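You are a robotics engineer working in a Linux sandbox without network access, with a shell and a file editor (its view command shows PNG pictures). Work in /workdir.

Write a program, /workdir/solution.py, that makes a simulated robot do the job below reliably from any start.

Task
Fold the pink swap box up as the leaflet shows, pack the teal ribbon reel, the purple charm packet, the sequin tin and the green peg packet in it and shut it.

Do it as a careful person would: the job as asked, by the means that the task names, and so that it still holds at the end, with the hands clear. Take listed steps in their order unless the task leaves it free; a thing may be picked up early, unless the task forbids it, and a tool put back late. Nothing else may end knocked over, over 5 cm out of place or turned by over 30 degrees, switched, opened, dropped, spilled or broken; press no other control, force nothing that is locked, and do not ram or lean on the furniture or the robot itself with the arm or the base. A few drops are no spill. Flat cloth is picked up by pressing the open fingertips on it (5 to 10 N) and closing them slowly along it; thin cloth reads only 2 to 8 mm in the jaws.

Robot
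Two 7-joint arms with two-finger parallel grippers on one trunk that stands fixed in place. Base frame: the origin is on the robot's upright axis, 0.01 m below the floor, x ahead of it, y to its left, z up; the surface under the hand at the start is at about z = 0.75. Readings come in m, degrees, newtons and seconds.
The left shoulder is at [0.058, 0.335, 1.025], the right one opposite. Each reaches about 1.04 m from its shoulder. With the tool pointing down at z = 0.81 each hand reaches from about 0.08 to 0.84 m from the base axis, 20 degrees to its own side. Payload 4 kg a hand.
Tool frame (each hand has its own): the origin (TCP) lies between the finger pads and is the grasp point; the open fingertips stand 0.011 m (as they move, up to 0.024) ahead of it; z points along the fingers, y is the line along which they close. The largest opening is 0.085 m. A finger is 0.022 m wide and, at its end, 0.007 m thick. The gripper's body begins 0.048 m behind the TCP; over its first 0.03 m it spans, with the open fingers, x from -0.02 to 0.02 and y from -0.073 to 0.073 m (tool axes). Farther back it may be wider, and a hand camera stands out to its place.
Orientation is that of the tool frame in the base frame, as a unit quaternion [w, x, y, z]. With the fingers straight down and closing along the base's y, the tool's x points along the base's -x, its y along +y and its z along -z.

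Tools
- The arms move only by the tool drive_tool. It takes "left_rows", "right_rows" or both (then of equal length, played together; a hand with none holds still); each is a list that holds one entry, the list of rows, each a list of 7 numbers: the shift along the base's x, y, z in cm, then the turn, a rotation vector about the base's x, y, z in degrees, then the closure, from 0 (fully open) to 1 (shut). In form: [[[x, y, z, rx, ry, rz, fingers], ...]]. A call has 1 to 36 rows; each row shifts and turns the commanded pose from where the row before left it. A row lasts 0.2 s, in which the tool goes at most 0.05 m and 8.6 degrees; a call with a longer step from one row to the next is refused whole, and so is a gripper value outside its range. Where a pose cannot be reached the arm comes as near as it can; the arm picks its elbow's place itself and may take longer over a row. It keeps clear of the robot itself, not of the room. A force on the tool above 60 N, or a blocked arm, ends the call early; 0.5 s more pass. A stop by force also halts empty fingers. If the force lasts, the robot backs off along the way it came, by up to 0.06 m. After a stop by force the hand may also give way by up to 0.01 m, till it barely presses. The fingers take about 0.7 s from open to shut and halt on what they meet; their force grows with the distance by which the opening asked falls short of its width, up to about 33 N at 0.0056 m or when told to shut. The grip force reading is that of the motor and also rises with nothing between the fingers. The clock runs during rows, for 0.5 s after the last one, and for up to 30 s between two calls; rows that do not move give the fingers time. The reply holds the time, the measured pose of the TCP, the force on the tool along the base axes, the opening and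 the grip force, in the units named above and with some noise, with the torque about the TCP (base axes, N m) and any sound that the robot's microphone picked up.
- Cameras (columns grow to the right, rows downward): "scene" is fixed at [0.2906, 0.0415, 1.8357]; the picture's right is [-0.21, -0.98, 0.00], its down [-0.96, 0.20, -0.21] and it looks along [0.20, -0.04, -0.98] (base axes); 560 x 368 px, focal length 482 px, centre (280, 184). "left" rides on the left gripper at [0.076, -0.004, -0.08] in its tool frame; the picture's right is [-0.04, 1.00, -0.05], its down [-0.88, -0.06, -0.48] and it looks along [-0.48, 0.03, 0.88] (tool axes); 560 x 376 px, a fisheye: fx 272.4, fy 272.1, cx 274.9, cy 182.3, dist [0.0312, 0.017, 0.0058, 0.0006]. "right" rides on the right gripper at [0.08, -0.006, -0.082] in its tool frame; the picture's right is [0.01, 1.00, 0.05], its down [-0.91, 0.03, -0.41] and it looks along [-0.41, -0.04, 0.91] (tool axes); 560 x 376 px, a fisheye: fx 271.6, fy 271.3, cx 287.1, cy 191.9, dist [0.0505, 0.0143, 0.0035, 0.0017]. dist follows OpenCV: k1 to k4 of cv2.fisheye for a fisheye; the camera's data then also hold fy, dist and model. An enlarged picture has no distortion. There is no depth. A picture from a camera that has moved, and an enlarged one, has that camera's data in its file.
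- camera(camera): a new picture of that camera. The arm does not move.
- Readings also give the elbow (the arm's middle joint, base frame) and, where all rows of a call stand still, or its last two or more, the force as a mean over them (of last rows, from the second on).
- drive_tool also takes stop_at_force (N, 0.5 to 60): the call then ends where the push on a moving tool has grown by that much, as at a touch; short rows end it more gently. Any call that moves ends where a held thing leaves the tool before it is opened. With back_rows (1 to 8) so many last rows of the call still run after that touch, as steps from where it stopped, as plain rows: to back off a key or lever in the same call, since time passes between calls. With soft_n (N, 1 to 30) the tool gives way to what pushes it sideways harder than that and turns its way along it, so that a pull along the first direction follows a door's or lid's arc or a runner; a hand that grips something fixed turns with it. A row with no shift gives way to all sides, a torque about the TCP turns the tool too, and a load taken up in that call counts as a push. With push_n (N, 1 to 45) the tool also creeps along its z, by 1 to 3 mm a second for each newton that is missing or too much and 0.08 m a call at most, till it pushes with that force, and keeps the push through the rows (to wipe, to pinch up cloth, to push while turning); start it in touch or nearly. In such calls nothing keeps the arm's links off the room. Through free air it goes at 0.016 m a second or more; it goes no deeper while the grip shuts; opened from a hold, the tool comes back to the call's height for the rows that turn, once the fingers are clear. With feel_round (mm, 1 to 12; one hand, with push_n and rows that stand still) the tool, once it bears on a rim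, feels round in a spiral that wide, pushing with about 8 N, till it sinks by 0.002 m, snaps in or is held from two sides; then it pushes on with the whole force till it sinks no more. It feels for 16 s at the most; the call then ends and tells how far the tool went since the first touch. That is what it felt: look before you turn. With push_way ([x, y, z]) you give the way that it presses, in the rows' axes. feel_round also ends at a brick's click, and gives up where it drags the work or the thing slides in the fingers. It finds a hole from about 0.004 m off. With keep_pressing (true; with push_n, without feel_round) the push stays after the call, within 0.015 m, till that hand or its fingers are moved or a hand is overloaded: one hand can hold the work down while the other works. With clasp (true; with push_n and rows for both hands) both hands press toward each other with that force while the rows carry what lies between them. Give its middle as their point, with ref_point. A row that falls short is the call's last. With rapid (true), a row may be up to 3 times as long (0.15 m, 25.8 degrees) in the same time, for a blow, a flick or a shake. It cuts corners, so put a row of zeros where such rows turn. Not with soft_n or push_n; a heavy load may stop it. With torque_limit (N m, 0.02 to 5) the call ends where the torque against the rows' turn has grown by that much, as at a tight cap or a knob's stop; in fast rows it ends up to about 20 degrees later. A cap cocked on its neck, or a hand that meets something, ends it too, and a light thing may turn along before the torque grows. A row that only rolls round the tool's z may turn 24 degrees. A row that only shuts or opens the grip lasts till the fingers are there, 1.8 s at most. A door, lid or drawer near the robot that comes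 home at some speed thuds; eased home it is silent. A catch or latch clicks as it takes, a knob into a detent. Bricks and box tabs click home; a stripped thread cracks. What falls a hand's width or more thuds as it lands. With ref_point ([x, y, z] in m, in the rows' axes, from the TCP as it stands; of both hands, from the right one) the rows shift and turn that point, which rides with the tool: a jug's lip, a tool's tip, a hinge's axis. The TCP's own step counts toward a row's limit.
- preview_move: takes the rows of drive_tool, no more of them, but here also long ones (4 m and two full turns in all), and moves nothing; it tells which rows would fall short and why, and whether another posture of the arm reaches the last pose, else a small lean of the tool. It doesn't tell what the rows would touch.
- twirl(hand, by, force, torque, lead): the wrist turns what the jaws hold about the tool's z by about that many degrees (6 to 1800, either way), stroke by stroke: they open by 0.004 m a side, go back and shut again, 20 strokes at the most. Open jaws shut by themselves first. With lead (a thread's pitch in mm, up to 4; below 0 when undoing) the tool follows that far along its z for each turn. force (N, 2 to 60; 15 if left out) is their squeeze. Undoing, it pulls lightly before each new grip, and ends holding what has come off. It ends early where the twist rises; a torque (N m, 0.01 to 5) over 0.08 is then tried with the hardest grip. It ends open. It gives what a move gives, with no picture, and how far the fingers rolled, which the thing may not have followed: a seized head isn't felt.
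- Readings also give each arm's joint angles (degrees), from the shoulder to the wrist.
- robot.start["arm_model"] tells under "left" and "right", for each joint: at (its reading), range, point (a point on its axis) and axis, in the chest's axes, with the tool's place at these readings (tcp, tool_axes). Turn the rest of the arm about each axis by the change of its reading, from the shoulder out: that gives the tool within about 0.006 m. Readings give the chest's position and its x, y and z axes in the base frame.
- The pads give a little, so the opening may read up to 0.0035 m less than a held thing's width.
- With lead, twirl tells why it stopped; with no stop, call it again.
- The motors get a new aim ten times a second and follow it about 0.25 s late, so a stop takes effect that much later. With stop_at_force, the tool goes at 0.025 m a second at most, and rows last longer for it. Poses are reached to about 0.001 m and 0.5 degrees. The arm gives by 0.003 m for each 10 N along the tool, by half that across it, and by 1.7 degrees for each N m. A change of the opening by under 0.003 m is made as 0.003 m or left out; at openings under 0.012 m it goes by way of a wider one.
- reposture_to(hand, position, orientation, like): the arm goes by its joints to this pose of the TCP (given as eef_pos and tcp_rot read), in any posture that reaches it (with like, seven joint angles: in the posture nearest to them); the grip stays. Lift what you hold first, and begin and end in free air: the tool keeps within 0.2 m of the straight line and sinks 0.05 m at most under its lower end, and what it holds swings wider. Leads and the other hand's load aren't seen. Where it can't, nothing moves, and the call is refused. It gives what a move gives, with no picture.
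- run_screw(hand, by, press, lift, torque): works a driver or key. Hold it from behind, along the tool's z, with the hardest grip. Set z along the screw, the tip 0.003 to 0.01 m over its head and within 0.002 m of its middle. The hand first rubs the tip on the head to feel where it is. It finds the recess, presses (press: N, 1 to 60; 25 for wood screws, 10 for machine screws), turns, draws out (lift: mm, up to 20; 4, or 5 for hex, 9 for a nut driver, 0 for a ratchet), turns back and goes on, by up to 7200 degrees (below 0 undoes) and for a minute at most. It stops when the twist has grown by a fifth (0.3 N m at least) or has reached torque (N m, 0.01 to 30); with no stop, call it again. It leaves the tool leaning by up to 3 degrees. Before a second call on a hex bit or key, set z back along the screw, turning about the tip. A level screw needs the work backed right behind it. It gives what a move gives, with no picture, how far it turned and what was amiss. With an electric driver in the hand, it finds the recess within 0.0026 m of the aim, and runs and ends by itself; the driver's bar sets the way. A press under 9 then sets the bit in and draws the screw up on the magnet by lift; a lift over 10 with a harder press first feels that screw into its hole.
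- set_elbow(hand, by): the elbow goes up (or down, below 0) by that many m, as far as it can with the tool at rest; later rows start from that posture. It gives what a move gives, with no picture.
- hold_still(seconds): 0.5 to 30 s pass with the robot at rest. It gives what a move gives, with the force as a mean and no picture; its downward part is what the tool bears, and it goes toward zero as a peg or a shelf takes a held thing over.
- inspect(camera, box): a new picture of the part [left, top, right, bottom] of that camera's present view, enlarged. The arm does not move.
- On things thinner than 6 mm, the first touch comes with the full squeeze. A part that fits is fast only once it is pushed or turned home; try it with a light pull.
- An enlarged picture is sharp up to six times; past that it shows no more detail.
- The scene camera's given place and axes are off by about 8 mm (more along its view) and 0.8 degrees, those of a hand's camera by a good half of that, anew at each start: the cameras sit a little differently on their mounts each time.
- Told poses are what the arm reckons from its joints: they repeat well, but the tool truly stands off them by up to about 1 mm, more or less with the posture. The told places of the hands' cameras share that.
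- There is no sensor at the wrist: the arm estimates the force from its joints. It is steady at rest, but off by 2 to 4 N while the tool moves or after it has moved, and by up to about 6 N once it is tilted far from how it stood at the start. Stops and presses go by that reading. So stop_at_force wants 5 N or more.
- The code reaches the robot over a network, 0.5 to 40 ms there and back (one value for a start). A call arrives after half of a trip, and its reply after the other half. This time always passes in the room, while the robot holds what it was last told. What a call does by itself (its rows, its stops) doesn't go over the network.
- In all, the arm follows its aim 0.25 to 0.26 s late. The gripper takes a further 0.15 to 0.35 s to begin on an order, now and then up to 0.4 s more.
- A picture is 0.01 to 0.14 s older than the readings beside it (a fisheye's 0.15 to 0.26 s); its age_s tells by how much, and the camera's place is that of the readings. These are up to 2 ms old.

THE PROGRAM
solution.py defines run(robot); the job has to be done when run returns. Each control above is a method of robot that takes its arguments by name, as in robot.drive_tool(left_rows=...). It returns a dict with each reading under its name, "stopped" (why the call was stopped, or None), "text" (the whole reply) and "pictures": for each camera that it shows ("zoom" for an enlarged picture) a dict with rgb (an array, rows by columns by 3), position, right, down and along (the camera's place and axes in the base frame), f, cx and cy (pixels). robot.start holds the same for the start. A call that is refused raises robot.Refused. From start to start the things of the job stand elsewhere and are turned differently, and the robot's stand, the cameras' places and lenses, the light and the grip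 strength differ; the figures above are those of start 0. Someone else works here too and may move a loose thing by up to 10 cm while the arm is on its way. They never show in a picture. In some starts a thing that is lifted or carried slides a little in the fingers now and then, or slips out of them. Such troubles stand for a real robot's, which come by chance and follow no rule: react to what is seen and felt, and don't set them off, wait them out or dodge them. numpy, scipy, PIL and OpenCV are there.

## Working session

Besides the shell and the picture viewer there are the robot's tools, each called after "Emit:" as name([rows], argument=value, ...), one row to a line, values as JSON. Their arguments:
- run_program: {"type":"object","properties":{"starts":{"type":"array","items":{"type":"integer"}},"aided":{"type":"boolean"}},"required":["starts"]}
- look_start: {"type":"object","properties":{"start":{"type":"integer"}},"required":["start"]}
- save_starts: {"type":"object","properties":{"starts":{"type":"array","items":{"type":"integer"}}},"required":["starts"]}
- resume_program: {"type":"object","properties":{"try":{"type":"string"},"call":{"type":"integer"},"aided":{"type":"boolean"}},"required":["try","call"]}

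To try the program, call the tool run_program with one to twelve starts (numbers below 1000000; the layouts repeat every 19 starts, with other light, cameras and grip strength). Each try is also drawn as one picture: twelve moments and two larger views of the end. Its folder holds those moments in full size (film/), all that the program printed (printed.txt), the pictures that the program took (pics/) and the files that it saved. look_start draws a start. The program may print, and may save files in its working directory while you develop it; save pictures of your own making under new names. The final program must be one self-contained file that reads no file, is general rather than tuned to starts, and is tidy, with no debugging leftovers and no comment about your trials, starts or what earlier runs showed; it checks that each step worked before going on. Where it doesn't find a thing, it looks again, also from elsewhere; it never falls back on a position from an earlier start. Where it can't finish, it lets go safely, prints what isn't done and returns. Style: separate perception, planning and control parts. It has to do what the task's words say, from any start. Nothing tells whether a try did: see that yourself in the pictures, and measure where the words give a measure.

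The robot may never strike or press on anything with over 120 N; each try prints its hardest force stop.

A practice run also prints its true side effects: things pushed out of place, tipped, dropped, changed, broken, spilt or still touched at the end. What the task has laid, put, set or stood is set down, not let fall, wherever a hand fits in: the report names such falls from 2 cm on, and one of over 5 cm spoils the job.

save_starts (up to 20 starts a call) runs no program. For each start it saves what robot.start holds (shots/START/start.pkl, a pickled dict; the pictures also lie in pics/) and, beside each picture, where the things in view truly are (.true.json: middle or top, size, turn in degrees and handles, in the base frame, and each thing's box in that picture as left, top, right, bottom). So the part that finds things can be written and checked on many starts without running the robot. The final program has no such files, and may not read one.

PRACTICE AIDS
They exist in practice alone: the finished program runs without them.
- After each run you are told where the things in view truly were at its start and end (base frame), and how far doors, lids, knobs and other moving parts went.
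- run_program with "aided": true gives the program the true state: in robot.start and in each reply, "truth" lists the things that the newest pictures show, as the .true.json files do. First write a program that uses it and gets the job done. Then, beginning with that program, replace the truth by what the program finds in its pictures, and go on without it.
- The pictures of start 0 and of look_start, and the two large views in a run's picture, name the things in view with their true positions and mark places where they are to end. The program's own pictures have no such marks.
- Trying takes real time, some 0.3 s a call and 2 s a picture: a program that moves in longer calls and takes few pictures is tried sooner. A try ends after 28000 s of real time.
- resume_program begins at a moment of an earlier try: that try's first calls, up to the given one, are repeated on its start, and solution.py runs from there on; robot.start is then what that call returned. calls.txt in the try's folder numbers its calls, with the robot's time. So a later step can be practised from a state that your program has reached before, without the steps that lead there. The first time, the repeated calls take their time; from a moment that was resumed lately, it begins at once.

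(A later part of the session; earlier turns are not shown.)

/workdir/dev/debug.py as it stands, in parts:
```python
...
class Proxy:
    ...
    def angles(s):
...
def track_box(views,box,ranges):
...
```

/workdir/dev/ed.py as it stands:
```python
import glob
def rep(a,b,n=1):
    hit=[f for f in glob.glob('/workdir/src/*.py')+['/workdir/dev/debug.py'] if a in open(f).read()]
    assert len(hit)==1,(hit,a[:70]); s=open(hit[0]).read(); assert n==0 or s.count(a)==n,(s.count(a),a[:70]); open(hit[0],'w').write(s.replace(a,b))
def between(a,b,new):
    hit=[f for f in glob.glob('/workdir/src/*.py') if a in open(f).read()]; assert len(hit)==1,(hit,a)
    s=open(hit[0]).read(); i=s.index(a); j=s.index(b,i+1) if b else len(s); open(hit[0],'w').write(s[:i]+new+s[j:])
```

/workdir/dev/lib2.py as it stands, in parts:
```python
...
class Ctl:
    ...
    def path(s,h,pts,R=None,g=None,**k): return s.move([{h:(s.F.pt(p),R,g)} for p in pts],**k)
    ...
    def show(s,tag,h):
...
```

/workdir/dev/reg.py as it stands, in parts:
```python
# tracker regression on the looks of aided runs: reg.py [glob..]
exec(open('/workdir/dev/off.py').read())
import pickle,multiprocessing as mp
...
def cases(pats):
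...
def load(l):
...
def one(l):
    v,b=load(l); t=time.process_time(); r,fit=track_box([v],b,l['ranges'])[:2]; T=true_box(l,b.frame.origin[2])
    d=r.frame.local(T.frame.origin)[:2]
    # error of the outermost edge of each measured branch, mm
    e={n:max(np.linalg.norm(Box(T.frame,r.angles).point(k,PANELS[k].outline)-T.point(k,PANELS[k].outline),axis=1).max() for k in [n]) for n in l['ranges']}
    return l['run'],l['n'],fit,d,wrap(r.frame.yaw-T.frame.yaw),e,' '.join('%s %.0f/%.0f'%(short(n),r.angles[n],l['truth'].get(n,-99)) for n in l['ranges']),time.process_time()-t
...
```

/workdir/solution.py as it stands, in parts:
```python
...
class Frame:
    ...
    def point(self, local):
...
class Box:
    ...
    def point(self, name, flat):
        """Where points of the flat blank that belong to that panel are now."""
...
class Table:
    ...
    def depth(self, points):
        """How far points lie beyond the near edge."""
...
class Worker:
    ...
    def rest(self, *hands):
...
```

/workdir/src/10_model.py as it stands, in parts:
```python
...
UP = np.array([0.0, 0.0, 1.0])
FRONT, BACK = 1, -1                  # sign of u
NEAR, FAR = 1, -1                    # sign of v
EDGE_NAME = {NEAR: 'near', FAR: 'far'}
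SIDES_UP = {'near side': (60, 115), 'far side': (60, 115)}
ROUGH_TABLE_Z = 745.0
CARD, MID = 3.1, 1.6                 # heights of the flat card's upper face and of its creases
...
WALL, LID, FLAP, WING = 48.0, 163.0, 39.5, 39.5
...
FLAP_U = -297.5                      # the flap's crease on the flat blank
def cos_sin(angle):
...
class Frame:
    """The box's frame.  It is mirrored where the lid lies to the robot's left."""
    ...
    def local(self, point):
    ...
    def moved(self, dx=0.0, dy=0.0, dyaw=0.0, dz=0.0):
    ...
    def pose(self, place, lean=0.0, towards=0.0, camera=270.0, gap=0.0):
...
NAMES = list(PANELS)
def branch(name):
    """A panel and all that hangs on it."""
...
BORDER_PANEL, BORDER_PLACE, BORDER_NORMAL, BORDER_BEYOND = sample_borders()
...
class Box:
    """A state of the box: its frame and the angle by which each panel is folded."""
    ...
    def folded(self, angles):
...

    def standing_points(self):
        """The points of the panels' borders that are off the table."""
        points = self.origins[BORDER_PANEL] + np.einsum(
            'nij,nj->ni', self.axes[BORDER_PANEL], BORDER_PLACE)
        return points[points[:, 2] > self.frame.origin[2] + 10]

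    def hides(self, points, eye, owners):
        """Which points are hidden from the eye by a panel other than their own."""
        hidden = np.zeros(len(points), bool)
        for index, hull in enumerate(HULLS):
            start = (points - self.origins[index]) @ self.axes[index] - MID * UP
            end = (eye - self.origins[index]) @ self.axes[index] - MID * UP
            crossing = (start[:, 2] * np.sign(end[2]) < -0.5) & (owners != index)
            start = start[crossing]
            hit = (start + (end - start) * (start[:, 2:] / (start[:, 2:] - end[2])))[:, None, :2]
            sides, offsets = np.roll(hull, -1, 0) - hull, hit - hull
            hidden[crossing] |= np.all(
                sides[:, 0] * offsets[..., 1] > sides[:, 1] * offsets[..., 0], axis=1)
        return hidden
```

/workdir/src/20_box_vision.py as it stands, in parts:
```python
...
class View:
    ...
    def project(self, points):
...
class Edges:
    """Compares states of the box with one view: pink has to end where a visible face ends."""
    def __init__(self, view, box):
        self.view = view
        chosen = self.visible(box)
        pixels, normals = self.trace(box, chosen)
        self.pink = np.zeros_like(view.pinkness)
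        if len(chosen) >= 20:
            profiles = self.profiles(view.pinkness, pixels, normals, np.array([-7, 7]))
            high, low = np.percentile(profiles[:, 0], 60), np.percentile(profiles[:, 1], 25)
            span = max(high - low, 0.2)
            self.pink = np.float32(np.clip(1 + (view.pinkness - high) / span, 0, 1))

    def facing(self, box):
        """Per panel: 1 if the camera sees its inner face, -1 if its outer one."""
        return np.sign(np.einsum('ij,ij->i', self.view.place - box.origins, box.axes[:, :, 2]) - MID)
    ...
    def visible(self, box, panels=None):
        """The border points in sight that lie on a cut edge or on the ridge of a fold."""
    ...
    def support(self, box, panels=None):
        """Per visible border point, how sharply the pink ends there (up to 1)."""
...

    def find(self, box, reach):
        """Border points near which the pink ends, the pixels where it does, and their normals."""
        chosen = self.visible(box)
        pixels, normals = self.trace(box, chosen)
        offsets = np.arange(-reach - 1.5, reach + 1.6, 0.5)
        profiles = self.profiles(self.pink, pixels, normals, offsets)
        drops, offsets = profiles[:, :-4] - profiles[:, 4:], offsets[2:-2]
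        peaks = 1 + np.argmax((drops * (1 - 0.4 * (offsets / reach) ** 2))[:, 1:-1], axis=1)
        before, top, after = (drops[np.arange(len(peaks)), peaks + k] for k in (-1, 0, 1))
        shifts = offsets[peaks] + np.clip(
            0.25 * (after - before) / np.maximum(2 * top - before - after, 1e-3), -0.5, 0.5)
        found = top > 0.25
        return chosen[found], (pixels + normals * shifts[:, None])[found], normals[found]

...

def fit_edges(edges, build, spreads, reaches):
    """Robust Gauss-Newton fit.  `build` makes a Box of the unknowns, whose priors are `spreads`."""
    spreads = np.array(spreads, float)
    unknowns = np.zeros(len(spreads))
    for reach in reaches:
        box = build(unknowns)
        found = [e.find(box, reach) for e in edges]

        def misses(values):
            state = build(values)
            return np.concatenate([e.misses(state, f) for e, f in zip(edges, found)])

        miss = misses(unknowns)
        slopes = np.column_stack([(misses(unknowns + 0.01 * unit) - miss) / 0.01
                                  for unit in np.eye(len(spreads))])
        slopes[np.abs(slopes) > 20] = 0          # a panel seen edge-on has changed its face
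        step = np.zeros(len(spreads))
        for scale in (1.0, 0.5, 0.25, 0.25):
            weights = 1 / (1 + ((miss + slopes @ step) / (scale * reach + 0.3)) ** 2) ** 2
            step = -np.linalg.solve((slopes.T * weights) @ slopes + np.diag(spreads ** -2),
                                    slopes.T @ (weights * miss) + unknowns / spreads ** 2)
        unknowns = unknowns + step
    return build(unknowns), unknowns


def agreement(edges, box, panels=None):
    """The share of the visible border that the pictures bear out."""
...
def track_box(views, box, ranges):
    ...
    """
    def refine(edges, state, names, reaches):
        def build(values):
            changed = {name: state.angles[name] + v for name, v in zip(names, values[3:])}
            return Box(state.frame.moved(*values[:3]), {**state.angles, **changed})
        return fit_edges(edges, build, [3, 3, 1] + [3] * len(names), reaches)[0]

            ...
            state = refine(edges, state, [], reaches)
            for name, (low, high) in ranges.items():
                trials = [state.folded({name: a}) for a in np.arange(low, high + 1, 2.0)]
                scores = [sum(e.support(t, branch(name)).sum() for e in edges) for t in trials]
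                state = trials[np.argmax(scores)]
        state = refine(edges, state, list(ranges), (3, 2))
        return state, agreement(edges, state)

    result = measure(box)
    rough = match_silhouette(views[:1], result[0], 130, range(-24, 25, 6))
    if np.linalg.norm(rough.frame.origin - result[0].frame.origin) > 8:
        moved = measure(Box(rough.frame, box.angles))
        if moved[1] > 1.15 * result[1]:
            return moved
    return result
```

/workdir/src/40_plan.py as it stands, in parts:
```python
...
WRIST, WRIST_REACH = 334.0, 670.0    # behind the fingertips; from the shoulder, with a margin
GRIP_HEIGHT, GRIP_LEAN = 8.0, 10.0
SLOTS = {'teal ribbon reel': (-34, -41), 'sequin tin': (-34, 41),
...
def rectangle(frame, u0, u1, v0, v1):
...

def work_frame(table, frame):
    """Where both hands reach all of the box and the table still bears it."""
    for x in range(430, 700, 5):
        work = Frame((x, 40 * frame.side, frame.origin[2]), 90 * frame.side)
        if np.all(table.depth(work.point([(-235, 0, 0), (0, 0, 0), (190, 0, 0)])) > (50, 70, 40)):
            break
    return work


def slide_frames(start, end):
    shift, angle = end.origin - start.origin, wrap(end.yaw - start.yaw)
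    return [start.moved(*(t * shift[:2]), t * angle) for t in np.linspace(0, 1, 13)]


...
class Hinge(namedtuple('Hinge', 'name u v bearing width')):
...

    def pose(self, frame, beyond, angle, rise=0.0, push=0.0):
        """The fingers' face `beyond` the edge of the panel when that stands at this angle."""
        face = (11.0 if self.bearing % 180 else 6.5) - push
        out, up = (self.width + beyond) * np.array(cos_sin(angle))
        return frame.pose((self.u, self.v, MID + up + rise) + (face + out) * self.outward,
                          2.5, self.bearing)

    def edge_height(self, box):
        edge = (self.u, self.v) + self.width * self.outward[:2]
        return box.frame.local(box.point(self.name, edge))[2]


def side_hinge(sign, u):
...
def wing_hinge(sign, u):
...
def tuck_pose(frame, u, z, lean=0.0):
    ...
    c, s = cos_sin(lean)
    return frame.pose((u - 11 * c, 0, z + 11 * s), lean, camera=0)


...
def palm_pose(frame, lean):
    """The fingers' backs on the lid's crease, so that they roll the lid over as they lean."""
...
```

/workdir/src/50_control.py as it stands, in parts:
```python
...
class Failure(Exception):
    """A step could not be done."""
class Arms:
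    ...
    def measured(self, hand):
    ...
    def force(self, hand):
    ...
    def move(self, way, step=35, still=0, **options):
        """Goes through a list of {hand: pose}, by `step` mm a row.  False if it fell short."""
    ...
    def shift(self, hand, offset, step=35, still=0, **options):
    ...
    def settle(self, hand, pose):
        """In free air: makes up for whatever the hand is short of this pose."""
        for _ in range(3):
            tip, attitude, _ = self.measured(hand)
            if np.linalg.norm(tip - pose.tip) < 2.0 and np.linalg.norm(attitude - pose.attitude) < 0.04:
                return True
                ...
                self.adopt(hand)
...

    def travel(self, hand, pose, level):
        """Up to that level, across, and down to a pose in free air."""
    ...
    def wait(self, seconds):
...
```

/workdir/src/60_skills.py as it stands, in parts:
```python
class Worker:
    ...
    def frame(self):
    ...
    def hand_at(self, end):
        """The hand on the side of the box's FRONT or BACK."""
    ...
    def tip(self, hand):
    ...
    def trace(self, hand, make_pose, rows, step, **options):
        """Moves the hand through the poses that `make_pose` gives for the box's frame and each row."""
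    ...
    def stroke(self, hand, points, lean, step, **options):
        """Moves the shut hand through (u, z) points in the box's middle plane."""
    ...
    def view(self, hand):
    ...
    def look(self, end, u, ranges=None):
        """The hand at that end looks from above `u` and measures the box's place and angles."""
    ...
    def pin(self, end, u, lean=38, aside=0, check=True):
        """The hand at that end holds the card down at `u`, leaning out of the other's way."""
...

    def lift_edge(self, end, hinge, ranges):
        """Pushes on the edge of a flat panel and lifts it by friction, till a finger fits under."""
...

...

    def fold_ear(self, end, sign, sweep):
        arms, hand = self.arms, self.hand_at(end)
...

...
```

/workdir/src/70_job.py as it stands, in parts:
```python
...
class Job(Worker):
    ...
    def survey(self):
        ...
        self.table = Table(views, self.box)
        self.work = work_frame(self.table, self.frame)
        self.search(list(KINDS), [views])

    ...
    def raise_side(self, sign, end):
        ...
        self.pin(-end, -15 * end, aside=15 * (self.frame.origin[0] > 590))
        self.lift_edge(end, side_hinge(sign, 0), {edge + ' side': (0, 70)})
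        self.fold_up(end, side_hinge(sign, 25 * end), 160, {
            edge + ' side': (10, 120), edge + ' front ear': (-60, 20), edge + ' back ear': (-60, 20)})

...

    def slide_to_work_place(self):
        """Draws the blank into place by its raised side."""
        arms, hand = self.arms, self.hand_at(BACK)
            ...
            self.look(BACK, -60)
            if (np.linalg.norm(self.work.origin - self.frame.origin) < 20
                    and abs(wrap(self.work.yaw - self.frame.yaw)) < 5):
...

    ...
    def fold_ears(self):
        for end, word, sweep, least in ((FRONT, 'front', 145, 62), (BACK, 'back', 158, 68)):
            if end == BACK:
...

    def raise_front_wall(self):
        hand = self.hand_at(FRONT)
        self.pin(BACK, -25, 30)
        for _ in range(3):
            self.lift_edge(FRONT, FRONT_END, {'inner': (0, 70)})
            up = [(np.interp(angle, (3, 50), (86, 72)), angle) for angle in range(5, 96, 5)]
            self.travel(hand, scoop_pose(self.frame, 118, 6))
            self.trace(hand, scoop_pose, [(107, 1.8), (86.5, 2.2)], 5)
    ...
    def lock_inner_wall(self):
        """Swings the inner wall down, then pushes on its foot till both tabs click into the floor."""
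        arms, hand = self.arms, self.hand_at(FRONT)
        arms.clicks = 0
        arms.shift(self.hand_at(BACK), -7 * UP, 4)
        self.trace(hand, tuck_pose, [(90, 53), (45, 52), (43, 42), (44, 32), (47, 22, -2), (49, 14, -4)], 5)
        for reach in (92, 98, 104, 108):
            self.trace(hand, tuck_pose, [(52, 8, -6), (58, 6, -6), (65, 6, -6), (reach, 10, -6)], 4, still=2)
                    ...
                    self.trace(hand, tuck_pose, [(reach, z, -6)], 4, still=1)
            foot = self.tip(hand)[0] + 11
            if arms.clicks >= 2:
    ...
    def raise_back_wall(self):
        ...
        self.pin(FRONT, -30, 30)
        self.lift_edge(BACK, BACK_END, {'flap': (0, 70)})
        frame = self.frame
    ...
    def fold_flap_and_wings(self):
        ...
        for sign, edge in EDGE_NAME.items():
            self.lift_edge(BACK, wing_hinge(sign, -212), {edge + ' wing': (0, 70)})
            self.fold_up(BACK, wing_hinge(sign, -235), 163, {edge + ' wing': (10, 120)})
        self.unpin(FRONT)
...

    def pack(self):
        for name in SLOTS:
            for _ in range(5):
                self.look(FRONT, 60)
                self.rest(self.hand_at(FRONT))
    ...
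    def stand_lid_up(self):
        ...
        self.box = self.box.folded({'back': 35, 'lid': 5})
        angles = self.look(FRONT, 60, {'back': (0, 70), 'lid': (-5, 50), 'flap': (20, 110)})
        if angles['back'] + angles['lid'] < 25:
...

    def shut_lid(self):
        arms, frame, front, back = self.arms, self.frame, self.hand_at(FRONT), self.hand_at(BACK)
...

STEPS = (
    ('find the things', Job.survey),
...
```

```bash
cd /workdir
python3 - <<'E'
import re,json,pickle,zlib,base64,sys
src=open('/workdir/solution.py').read()
G={}; exec(src,G)
import numpy as np
for s in (1,2,3,10,15,17):
    d=json.load(open(f'/workdir/runs/052_start{s}/states.json'))['make_room'][1]
    st=G['thaw'](pickle.loads(zlib.decompress(base64.b64decode(d)))); t=st['table']
    print(s,t.normal.round(2),t.offset,st['work'].origin.round(),t.depth(st['work'].point([(-235,0,0),(0,0,0),(190,0,0)])).round())
E
ls runs/052_start17/film | head -20; python3 dev/show.py 052_start17:223 052_start17:239
```

```text
1 [ 0.97 -0.25  0.  ] 324.0 [440.  40. 744.] [151.  92.  44.]
2 [0.99 0.1  0.  ] 332.0 [430.  40. 736.] [ 75. 100. 120.]
3 [ 1.   -0.09  0.  ] 460.0 [540.  40. 730.] [95. 74. 58.]
10 [1.   0.06 0.  ] 316.0 [430. -40. 743.] [125. 111.  99.]
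15 [0.97 0.22 0.  ] 396.0 [505.  40. 732.] [ 52. 105. 148.]
17 [ 1.   -0.06  0.  ] 360.0 [435.  40. 746.] [86. 72. 60.]
00_0s.png
01_32s.png
02_57s.png
03_86s.png
04_109s.png
05_138s.png
06_172s.png
07_221s.png
08_278s.png
09_367s.png
10_456s.png
11_552s.png
```

View /workdir/v/show.png

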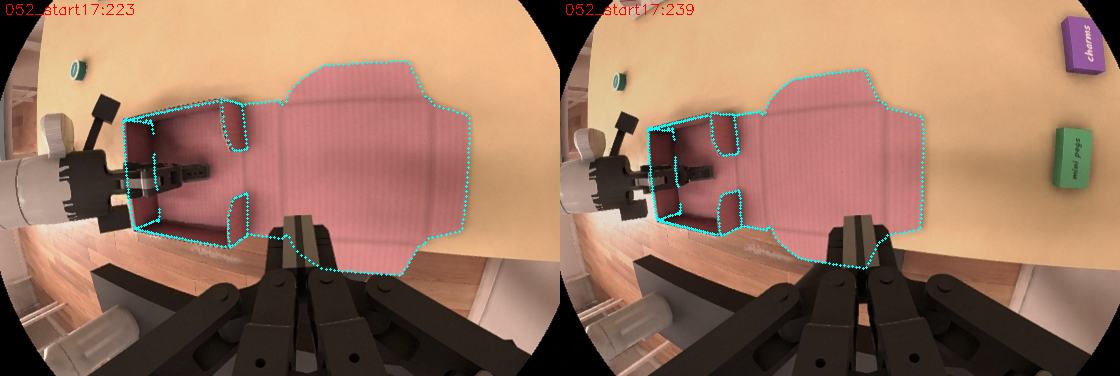

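```bash
cd /workdir && cat > /tmp/e.py <<'E'
import sys; sys.path.insert(0,'/workdir/dev')
from ed import *
between("    def standing_points(self):","    def hides(",'''    def border(self):
        return self.origins[BORDER_PANEL] + np.einsum('nij,nj->ni', self.axes[BORDER_PANEL], BORDER_PLACE)

    def standing_points(self):
        """The points of the panels' borders that are off the table."""
        points = self.border()
        return points[points[:, 2] > self.frame.origin[2] + 10]

''')
rep("""        self.pink = np.zeros_like(view.pinkness)
""","""        self.pink = self.evidence = np.zeros_like(view.pinkness)
""")
rep("""            self.pink = np.float32(np.clip(1 + (view.pinkness - high) / span, 0, 1))
""","""            self.pink = np.float32(np.clip(1 + (view.pinkness - high) / span, 0, 1))
            self.evidence = np.clip(1 + (view.pinkness - high) / min(span / 2, 0.2), -1, 1)
            self.evidence[view.rgb[..., 0] < 70] = 0     # the black fingers may hide anything
""")
rep("""    def find(self, box, reach):""",'''    def cover(self, box):
        """Pink pixels less other pixels within the box's silhouette."""
        pixels = np.int32(16 * np.clip(self.view.project(box.border()), -2000, 2000))
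        inside = np.zeros(self.pink.shape, np.uint8)
        for index in range(len(NAMES)):
            cv2.fillPoly(inside, [pixels[BORDER_PANEL == index]], 1, shift=4)
        return self.evidence[inside > 0].sum()

    def find(self, box, reach, panels):''')
rep("""        chosen = self.visible(box)
        pixels, normals = self.trace(box, chosen)
        offsets""","""        chosen = self.visible(box, panels)
        pixels, normals = self.trace(box, chosen)
        offsets""")
rep("def fit_edges(edges, build, spreads, reaches):","def fit_edges(edges, build, spreads, reaches, panels=None):")
rep("e.find(box, reach) for e","e.find(box, reach, panels) for e")
between("    def refine(edges, state, names, reaches):","    result = measure(box)",'''    known = [name for name in NAMES if not any(name in branch(other) for other in ranges)]

    def refine(edges, state, names, reaches, panels=None):
        def build(values):
            changed = {name: state.angles[name] + v for name, v in zip(names, values[3:])}
            return Box(state.frame.moved(*values[:3]), {**state.angles, **changed})
        return fit_edges(edges, build, [3, 3, 1] + [3] * len(names), reaches, panels)[0]

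    def measure(state):
        edges = [Edges(view, state) for view in views]
        for reaches, panels in (((12, 6, 3), known), ((6, 3, 2), None)):
            state = refine(edges, state, [], reaches, panels)
            for name, (low, high) in ranges.items():
                trials = [state.folded({name: a}) for a in np.arange(low, high + 1, 2.0)]
                scores = [sum(e.support(t, branch(name)).sum() + 0.1 * e.cover(t) for e in edges)
                          for t in trials]
                state = trials[np.argmax(scores)]
        state = refine(edges, state, list(ranges), (3, 2))
        return state, agreement(edges, state)

''')
E
python3 /tmp/e.py; sed -i "s|Box(T.frame,r.angles).point|T.folded({m:r.angles[m] for m in l['ranges']}).point|" dev/reg.py; time OMP_NUM_THREADS=1 python3 dev/reg.py '052_*' '049_start[34]'
```

```text
052_start10 57 fit 0.79 [ 1. -0.] -0.2 NS 92/92 NFE -30/-31 NBE 20/-31
052_start15 75 fit 0.74 [ 1. -0.] -0.2 NS 91/91 NFE -27/-29 NBE -56/-29
052_start15 175 fit 0.49 [-1. -0.] 0.2 inner 15/-1
052_start15 183 fit 0.50 [-0.  1.] -0.6 inner 23/0
052_start15 190 fit 0.51 [-0.  1.] -0.6 front 43/36 inner 19/2
052_start17 94 fit 0.78 [-0. -1.] -0.2 NS 92/91 NFE -27/-28 NBE 20/-28
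052_start17 187 fit 0.52 [-0. -1.] -0.0 inner 19/2
052_start17 194 fit 0.51 [-1. -2.] 0.2 front 45/37 inner 15/4
052_start17 231 fit 0.62 [3. 2.] -0.3 flap 14/-0
052_start17 239 fit 0.63 [3. 3.] -0.4 flap 14/0
052_start17 247 fit 0.63 [3. 2.] -0.4 flap 13/-0
052_start17 256 fit 0.64 [2. 2.] -0.4 flap 12/-0
052_start2 76 fit 0.74 [ 1. -0.] -0.3 NS 14/26
052_start2 83 fit 0.77 [ 1. -1.] -0.2 NS 93/91 NFE -27/-28 NBE 21/-28
052_start3 97 fit 0.76 [ 1. -1.] 0.1 NS 92/91 NFE -28/-30 NBE 22/-30
052_start3 197 fit 0.57 [-1. -1.] 0.1 inner 10/-1
052_start3 205 fit 0.57 [-2. -1.] 0.1 inner 14/-1
052_start3 213 fit 0.56 [-1. -1.] -0.5 inner 17/0
052_start3 220 fit 0.55 [-2.  0.] -0.3 front 45/37 inner 16/1
052_start3 333 fit 0.43 [1. 2.] -0.9 FW 120/96
052_start3 474 fit 0.61 [-2.  1.] -0.7 back 37/39 lid 2/-0 flap 92/42
052_start3 501 fit 0.66 [0. 0.] -0.1 lid 88/56
049_start3 98 fit 0.74 [ 1. -1.] -0.2 NS 91/90 NFE -23/-26 NBE 23/-26
049_start3 206 fit 0.55 [-3. -0.] -0.6 inner 12/-1
049_start3 214 fit 0.54 [-1. -1.] -0.2 inner 13/-0
049_start3 222 fit 0.56 [-1. -0.] 0.2 inner 16/0
049_start3 230 fit 0.54 [-1.  0.] 0.3 front 44/38 inner 14/1
049_start4 73 fit 0.78 [-1.  1.] 0.4 NS 94/93 NFE -35/-36 NBE 21/-36
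049_start4 173 fit 0.56 [-1.  1.] -0.3 inner 19/1
049_start4 180 fit 0.55 [-2.  1.] -0.2 front 44/34 inner 16/3
049_start4 188 fit 0.38 [-4. -3.] 1.0 front 53/49 inner -14/11
156 looks 31 bad; pos rms 1.71 edge mean 3.45 fit min/med 0.38 0.58 t 0.2
real	0m17.295s
user	0m33.168s
sys	0m0.433s
```

```bash
cd /workdir && python3 dev/show.py 052_start3:333 049_start4:188 && cat > /tmp/t.py <<'E'
import sys; __name__='x'
exec(open('/workdir/dev/reg.py').read())
o=[]
for run,n in (('052_start3',333),('049_start4',188)):
    l=[c for c in cases([run]) if c['n']==n][0]; v,b=load(l); e=Edges(v,b); o.append(np.uint8(127+127*e.evidence))
im=cv2.imread('/workdir/v/show.png'); cv2.imwrite('/workdir/v/show.png',np.vstack([im,cv2.cvtColor(np.hstack(o),cv2.COLOR_GRAY2BGR)]))
E
python3 /tmp/t.py
```

```text
(no output)
```

View /workdir/v/show.png

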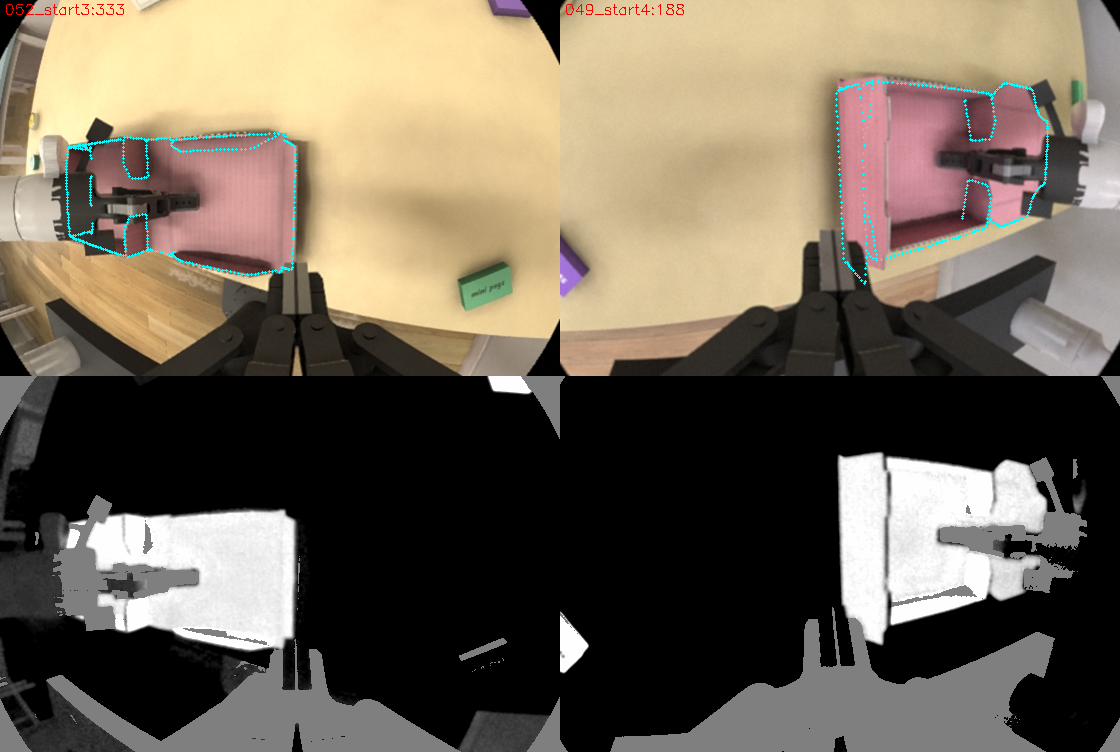

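```bash
cd /workdir && cat > /tmp/e.py <<'E'
import sys; sys.path.insert(0,'/workdir/dev')
from ed import *
rep("GRIP_HEIGHT, GRIP_LEAN = 8.0, 10.0","FINGER = 11.0                        # half the fingers' width\nGRIP_HEIGHT, GRIP_LEAN = 8.0, 10.0")
between("def work_frame(","def slide_frames(",'''def work_frame(table, frame, farthest):
    """A place square to the robot, with the box's floor on the table as far as reach allows."""
    for x in range(430, 700, 5):
        work = Frame((x, 40 * frame.side, frame.origin[2]), 90 * frame.side)
        borne = np.all(table.depth(work.point([(-235, 0, 0), (0, 0, 0), (190, 0, 0)])) > (50, 70, 40))
        if borne and (x >= farthest or np.all(table.depth(rectangle(work, -90, 90, -85, 85)) > 25)):
            break
    return work


''')
between("    def pose(self, frame, beyond","    def edge_height(",'''    def pose(self, frame, beyond, angle, rise=0.0):
        """The fingers' flat side `beyond` the edge of the panel when that stands at this angle."""
        out, up = (self.width + beyond) * np.array(cos_sin(angle))
        return frame.pose((self.u, self.v, MID + up + rise) + (FINGER + out) * self.outward,
                          -2, self.bearing, 270 if self.bearing % 180 else self.bearing)

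''')
rep("frame.pose((u - 11 * c, 0, z + 11 * s), lean, camera=0)","frame.pose((u - FINGER * c, 0, z + FINGER * s), lean, camera=0)")
rep("self.tip(hand)[0] + 11","self.tip(hand)[0] + FINGER")
between("    def lift_edge(self","    def fold_ear(",'''    def lift_edge(self, end, hinge):
        """Presses on the edge of a flat panel and lifts it by friction, till a finger fits under."""
        arms, hand = self.arms, self.hand_at(end)
        for press in (19, 22, 25, 25):
            self.travel(hand, hinge.pose(self.frame, 8, 0, 8))
            self.trace(hand, hinge.pose, [(8, 0, -3.5), (0, 0, -3.5), (-press, 0, -5.5)], 3, still=1)
            self.trace(hand, hinge.pose, [(-press, angle) for angle in range(0, 63, 4)], 4)
            lifted = np.linalg.norm(arms.measured(hand).tip - arms.aim[hand].tip) > 7
            self.trace(hand, hinge.pose, [(0, 56), (9, 46), (15, 28)], 6)
            self.box = self.box.folded({hinge.name: 26 * lifted})
            self.look(end, hinge.u + end * (140 if hinge.bearing % 180 else 60),
                      {hinge.name: (20 * lifted, 60)})
            if lifted or hinge.edge_height(self.box) > 18:
                return
        raise Failure(f'the {hinge.name} did not come up')

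    def fold_up(self, end, hinge, sweep, ranges):
        """Sweeps a lifted panel far over and holds it there, so that it springs back to upright."""
        hand = self.hand_at(end)
        for _ in range(3):
            self.travel(hand, hinge.pose(self.frame, 5, 0, 1))
            self.trace(hand, hinge.pose, [(-8, 0), *[(-11, a) for a in np.linspace(10, sweep, 17)]], 7)
            self.arms.wait(10)
            self.trace(hand, hinge.pose, [(-11, a) for a in np.linspace(sweep, 50, 7)], 12)
            angle = self.look(end, hinge.u + end * 120, ranges)[hinge.name]
            if angle > 83:
                return
            sweep = min(sweep + 92 - angle, 174)
        if angle < 76:
            raise Failure(f'the {hinge.name} does not stay up')

''')
rep("side_hinge(sign, 0), {edge + ' side': (0, 70)})","side_hinge(sign, 0))")
rep("FRONT_END, {'inner': (0, 70)})","FRONT_END)")
rep("BACK_END, {'flap': (0, 70)})","BACK_END)")
rep("wing_hinge(sign, -212), {edge + ' wing': (0, 70)})","wing_hinge(sign, -212))")
rep("{edge + ' wing': (10, 120)}","{edge + ' wing': (10, 100)}")
rep("""        self.fold_up(end, side_hinge(sign, 25 * end), 160, {
            edge + ' side': (10, 120), edge + ' front ear': (-60, 20), edge + ' back ear': (-60, 20)})""",
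"""        self.fold_up(end, side_hinge(sign, 25 * end), {NEAR: 159, FAR: 164}[sign], {
            edge + ' side': (10, 100), edge + ' front ear': (-40, 0), edge + ' back ear': (-40, 0)})""")
rep("SIDES_UP = {'near side': (60, 115), 'far side': (60, 115)}","SIDES_UP = {'near side': (60, 98), 'far side': (60, 98)}")
rep("(FRONT, 'front', 145, 62), (BACK, 'back', 158, 68)","(FRONT, 'front', 154, 68), (BACK, 'back', 158, 68)")
rep("""        self.pin(BACK, -25, 30)
        for _ in range(3):""","""        self.pin(BACK, -25, 30)
        for sign in EDGE_NAME:       # square the sides, or the ears' corners stand above the wall
            self.travel(hand, self.frame.pose((45, 120 * sign, 36)))
            self.trace(hand, Frame.pose, [[(45, v * sign, 36)] for v in (89, 105)], 6)
        for _ in range(3):""")
rep("""        for _ in range(3):
            self.trace(hand, tuck_pose, [(107""","""        for _ in range(7):
            self.trace(hand, tuck_pose, [(107""")
rep("""        arms.shift(self.hand_at(BACK), -7 * UP, 4)
""","""        arms.shift(holder, np.clip((arms.force(holder)[2] - 34) / 1.6, -7, 0) * UP, 4)
""")
rep("""        arms, hand = self.arms, self.hand_at(FRONT)
        arms.clicks""","""        arms, hand, holder = self.arms, self.hand_at(FRONT), self.hand_at(BACK)
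        arms.clicks""")
rep("(92, 98, 104, 108)","(97, 101, 105, 109)")
rep("self.work = work_frame(self.table, self.frame)","self.work = work_frame(self.table, self.frame, 540)")
rep("""    def slide_to_work_place(self):
        \"\"\"Draws the blank into place by its raised side.\"\"\"""","""    def slide_to_work_place(self):
        \"\"\"Draws the box into place by its near side.\"\"\"""")
rep("self.frame.origin) < 20","self.frame.origin) < 18")
rep("""    def pack(self):
""","""    def pack(self):
        self.work = work_frame(self.table, self.frame, 600)
        self.slide_to_work_place()
""")
rep("{'back': (0, 70), 'lid': (-5, 50), 'flap': (20, 110)})","{'back': (0, 70), 'lid': (-5, 50)})")
between("    def shut_lid(self):","STEPS = (",'''    def roll_lid_over(self):
        """One hand pushes the back wall upright and rolls the lid over; the other backs the box."""
        front, back = self.hand_at(FRONT), self.hand_at(BACK)
        self.travel(back, self.frame.pose((-340, 0, 100), -52))
        self.travel(front, self.frame.pose((104, 0, 36), 45))
        self.stroke(front, [(92, 34)], 45, 5)
        self.stroke(back, [(-330, 20), (-145, 12)], -52, 15)
        self.stroke(back, [(-128, 15), (-118, 24), (-106, 31), (-95, 33), (-87, 33)], -52, 6)
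        self.trace(back, palm_pose, [[-30], [-15], [0], [10], [20]], 6)
        self.stroke(front, [(135, 36)], 45, 15)
        self.trace(back, palm_pose, [[30], [38]], 6)
        self.box = self.box.folded({'back': 90, 'lid': 74, 'flap': 42, 'near back ear': 90, 'far back ear': 90})

    def tuck_flap(self):
        """Pushes the flap's end in behind the front wall while the lid comes down."""
        arms, front, back = self.arms, self.hand_at(FRONT), self.hand_at(BACK)
        self.stroke(front, [(170, 80)], 60, 15, still=2)
        seen, _ = track_box([self.view(front)], self.box, {'lid': (70, 78), 'flap': (10, 70)})
        z = np.clip(seen.frame.local(seen.point('flap', (FLAP_U - FLAP, 0)))[2] - 3, 70, 90)
        self.stroke(front, [(135, z), (115, z)], 70, 15)
        self.stroke(front, [(100, z), (88, z - 4), (76, 63)], 70, 5)
        arms.move([{back: palm_pose(self.frame, lean), front: self.frame.pose((u, 0, 61), 70)}
                   for lean, u in ((42, 77), (45, 82))], 6)
        self.stroke(front, [(110, 64), (140, 64)], 70, 10)

    def shut_lid(self):
        front, back = self.hand_at(FRONT), self.hand_at(BACK)
        for _ in range(3):
            self.roll_lid_over()
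            self.tuck_flap()
            self.stroke(front, [(120, 105), (66, 105)], 60, 15)
            self.stroke(front, [(66, 50)], 60, 5, still=3)
            self.arms.shift(back, self.frame.axes @ (-30, 0, 30))
            self.stroke(back, [(-260, 110)], 0, 35)
            self.stroke(front, [(66, 75), (160, 110)], 60, 10)
            self.rest()
            self.box = self.box.folded({'lid': 90, 'flap': 90})
            angles = self.look(FRONT, 170, {'lid': (0, 94), 'flap': (0, 100)})
            if angles['lid'] > 85 and angles['flap'] > 40:
                return self.rest(front)
        raise Failure('the lid does not stay shut')


''')
E
python3 /tmp/e.py; cat > /tmp/t.py <<'E'
import sys; __name__='x'
exec(open('/workdir/dev/reg.py').read())
for run,n,rg in (('052_start3',501,{'lid':(0,94),'flap':(0,100)}),('052_start3',484,{'lid':(70,78),'flap':(10,70)})):
    l=[c for c in cases([run]) if c['n']==n][0]; l['ranges']=rg; print(one(l))
E
python3 /tmp/t.py; python3 dev/build.py dev x && python3 dev/smoke.py 4
```

```text
('052_start3', 501, np.float64(0.5259259259259259), array([0.3, 1.1]), np.float64(0.16565143278933192), {'lid': np.float64(154.3917124983468), 'flap': np.float64(204.25188687910295)}, 'lid -1/56 flap 0/23', 0.34141179999999993)
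('052_start3', 484, np.float64(0.5202492211838006), array([ 0.9, -1. ]), np.float64(-1.3856516993899959), {'lid': np.float64(1.370060547644417), 'flap': np.float64(3.181129859835863)}, 'lid 75/75 flap 45/42', 0.29914310999999993)
0 ok
1 ok
2 ok
3 ok
```

```bash
cd /workdir && ls && wc -l src/*.py solution.py
```

```text
dev
pics
runs
shots
solution.py
src
start0
v
   204 src/10_model.py
   267 src/20_box_vision.py
   102 src/30_table_vision.py
   153 src/40_plan.py
   109 src/50_control.py
   252 src/60_skills.py
   313 src/70_job.py
  1482 solution.py
  2882 total
```

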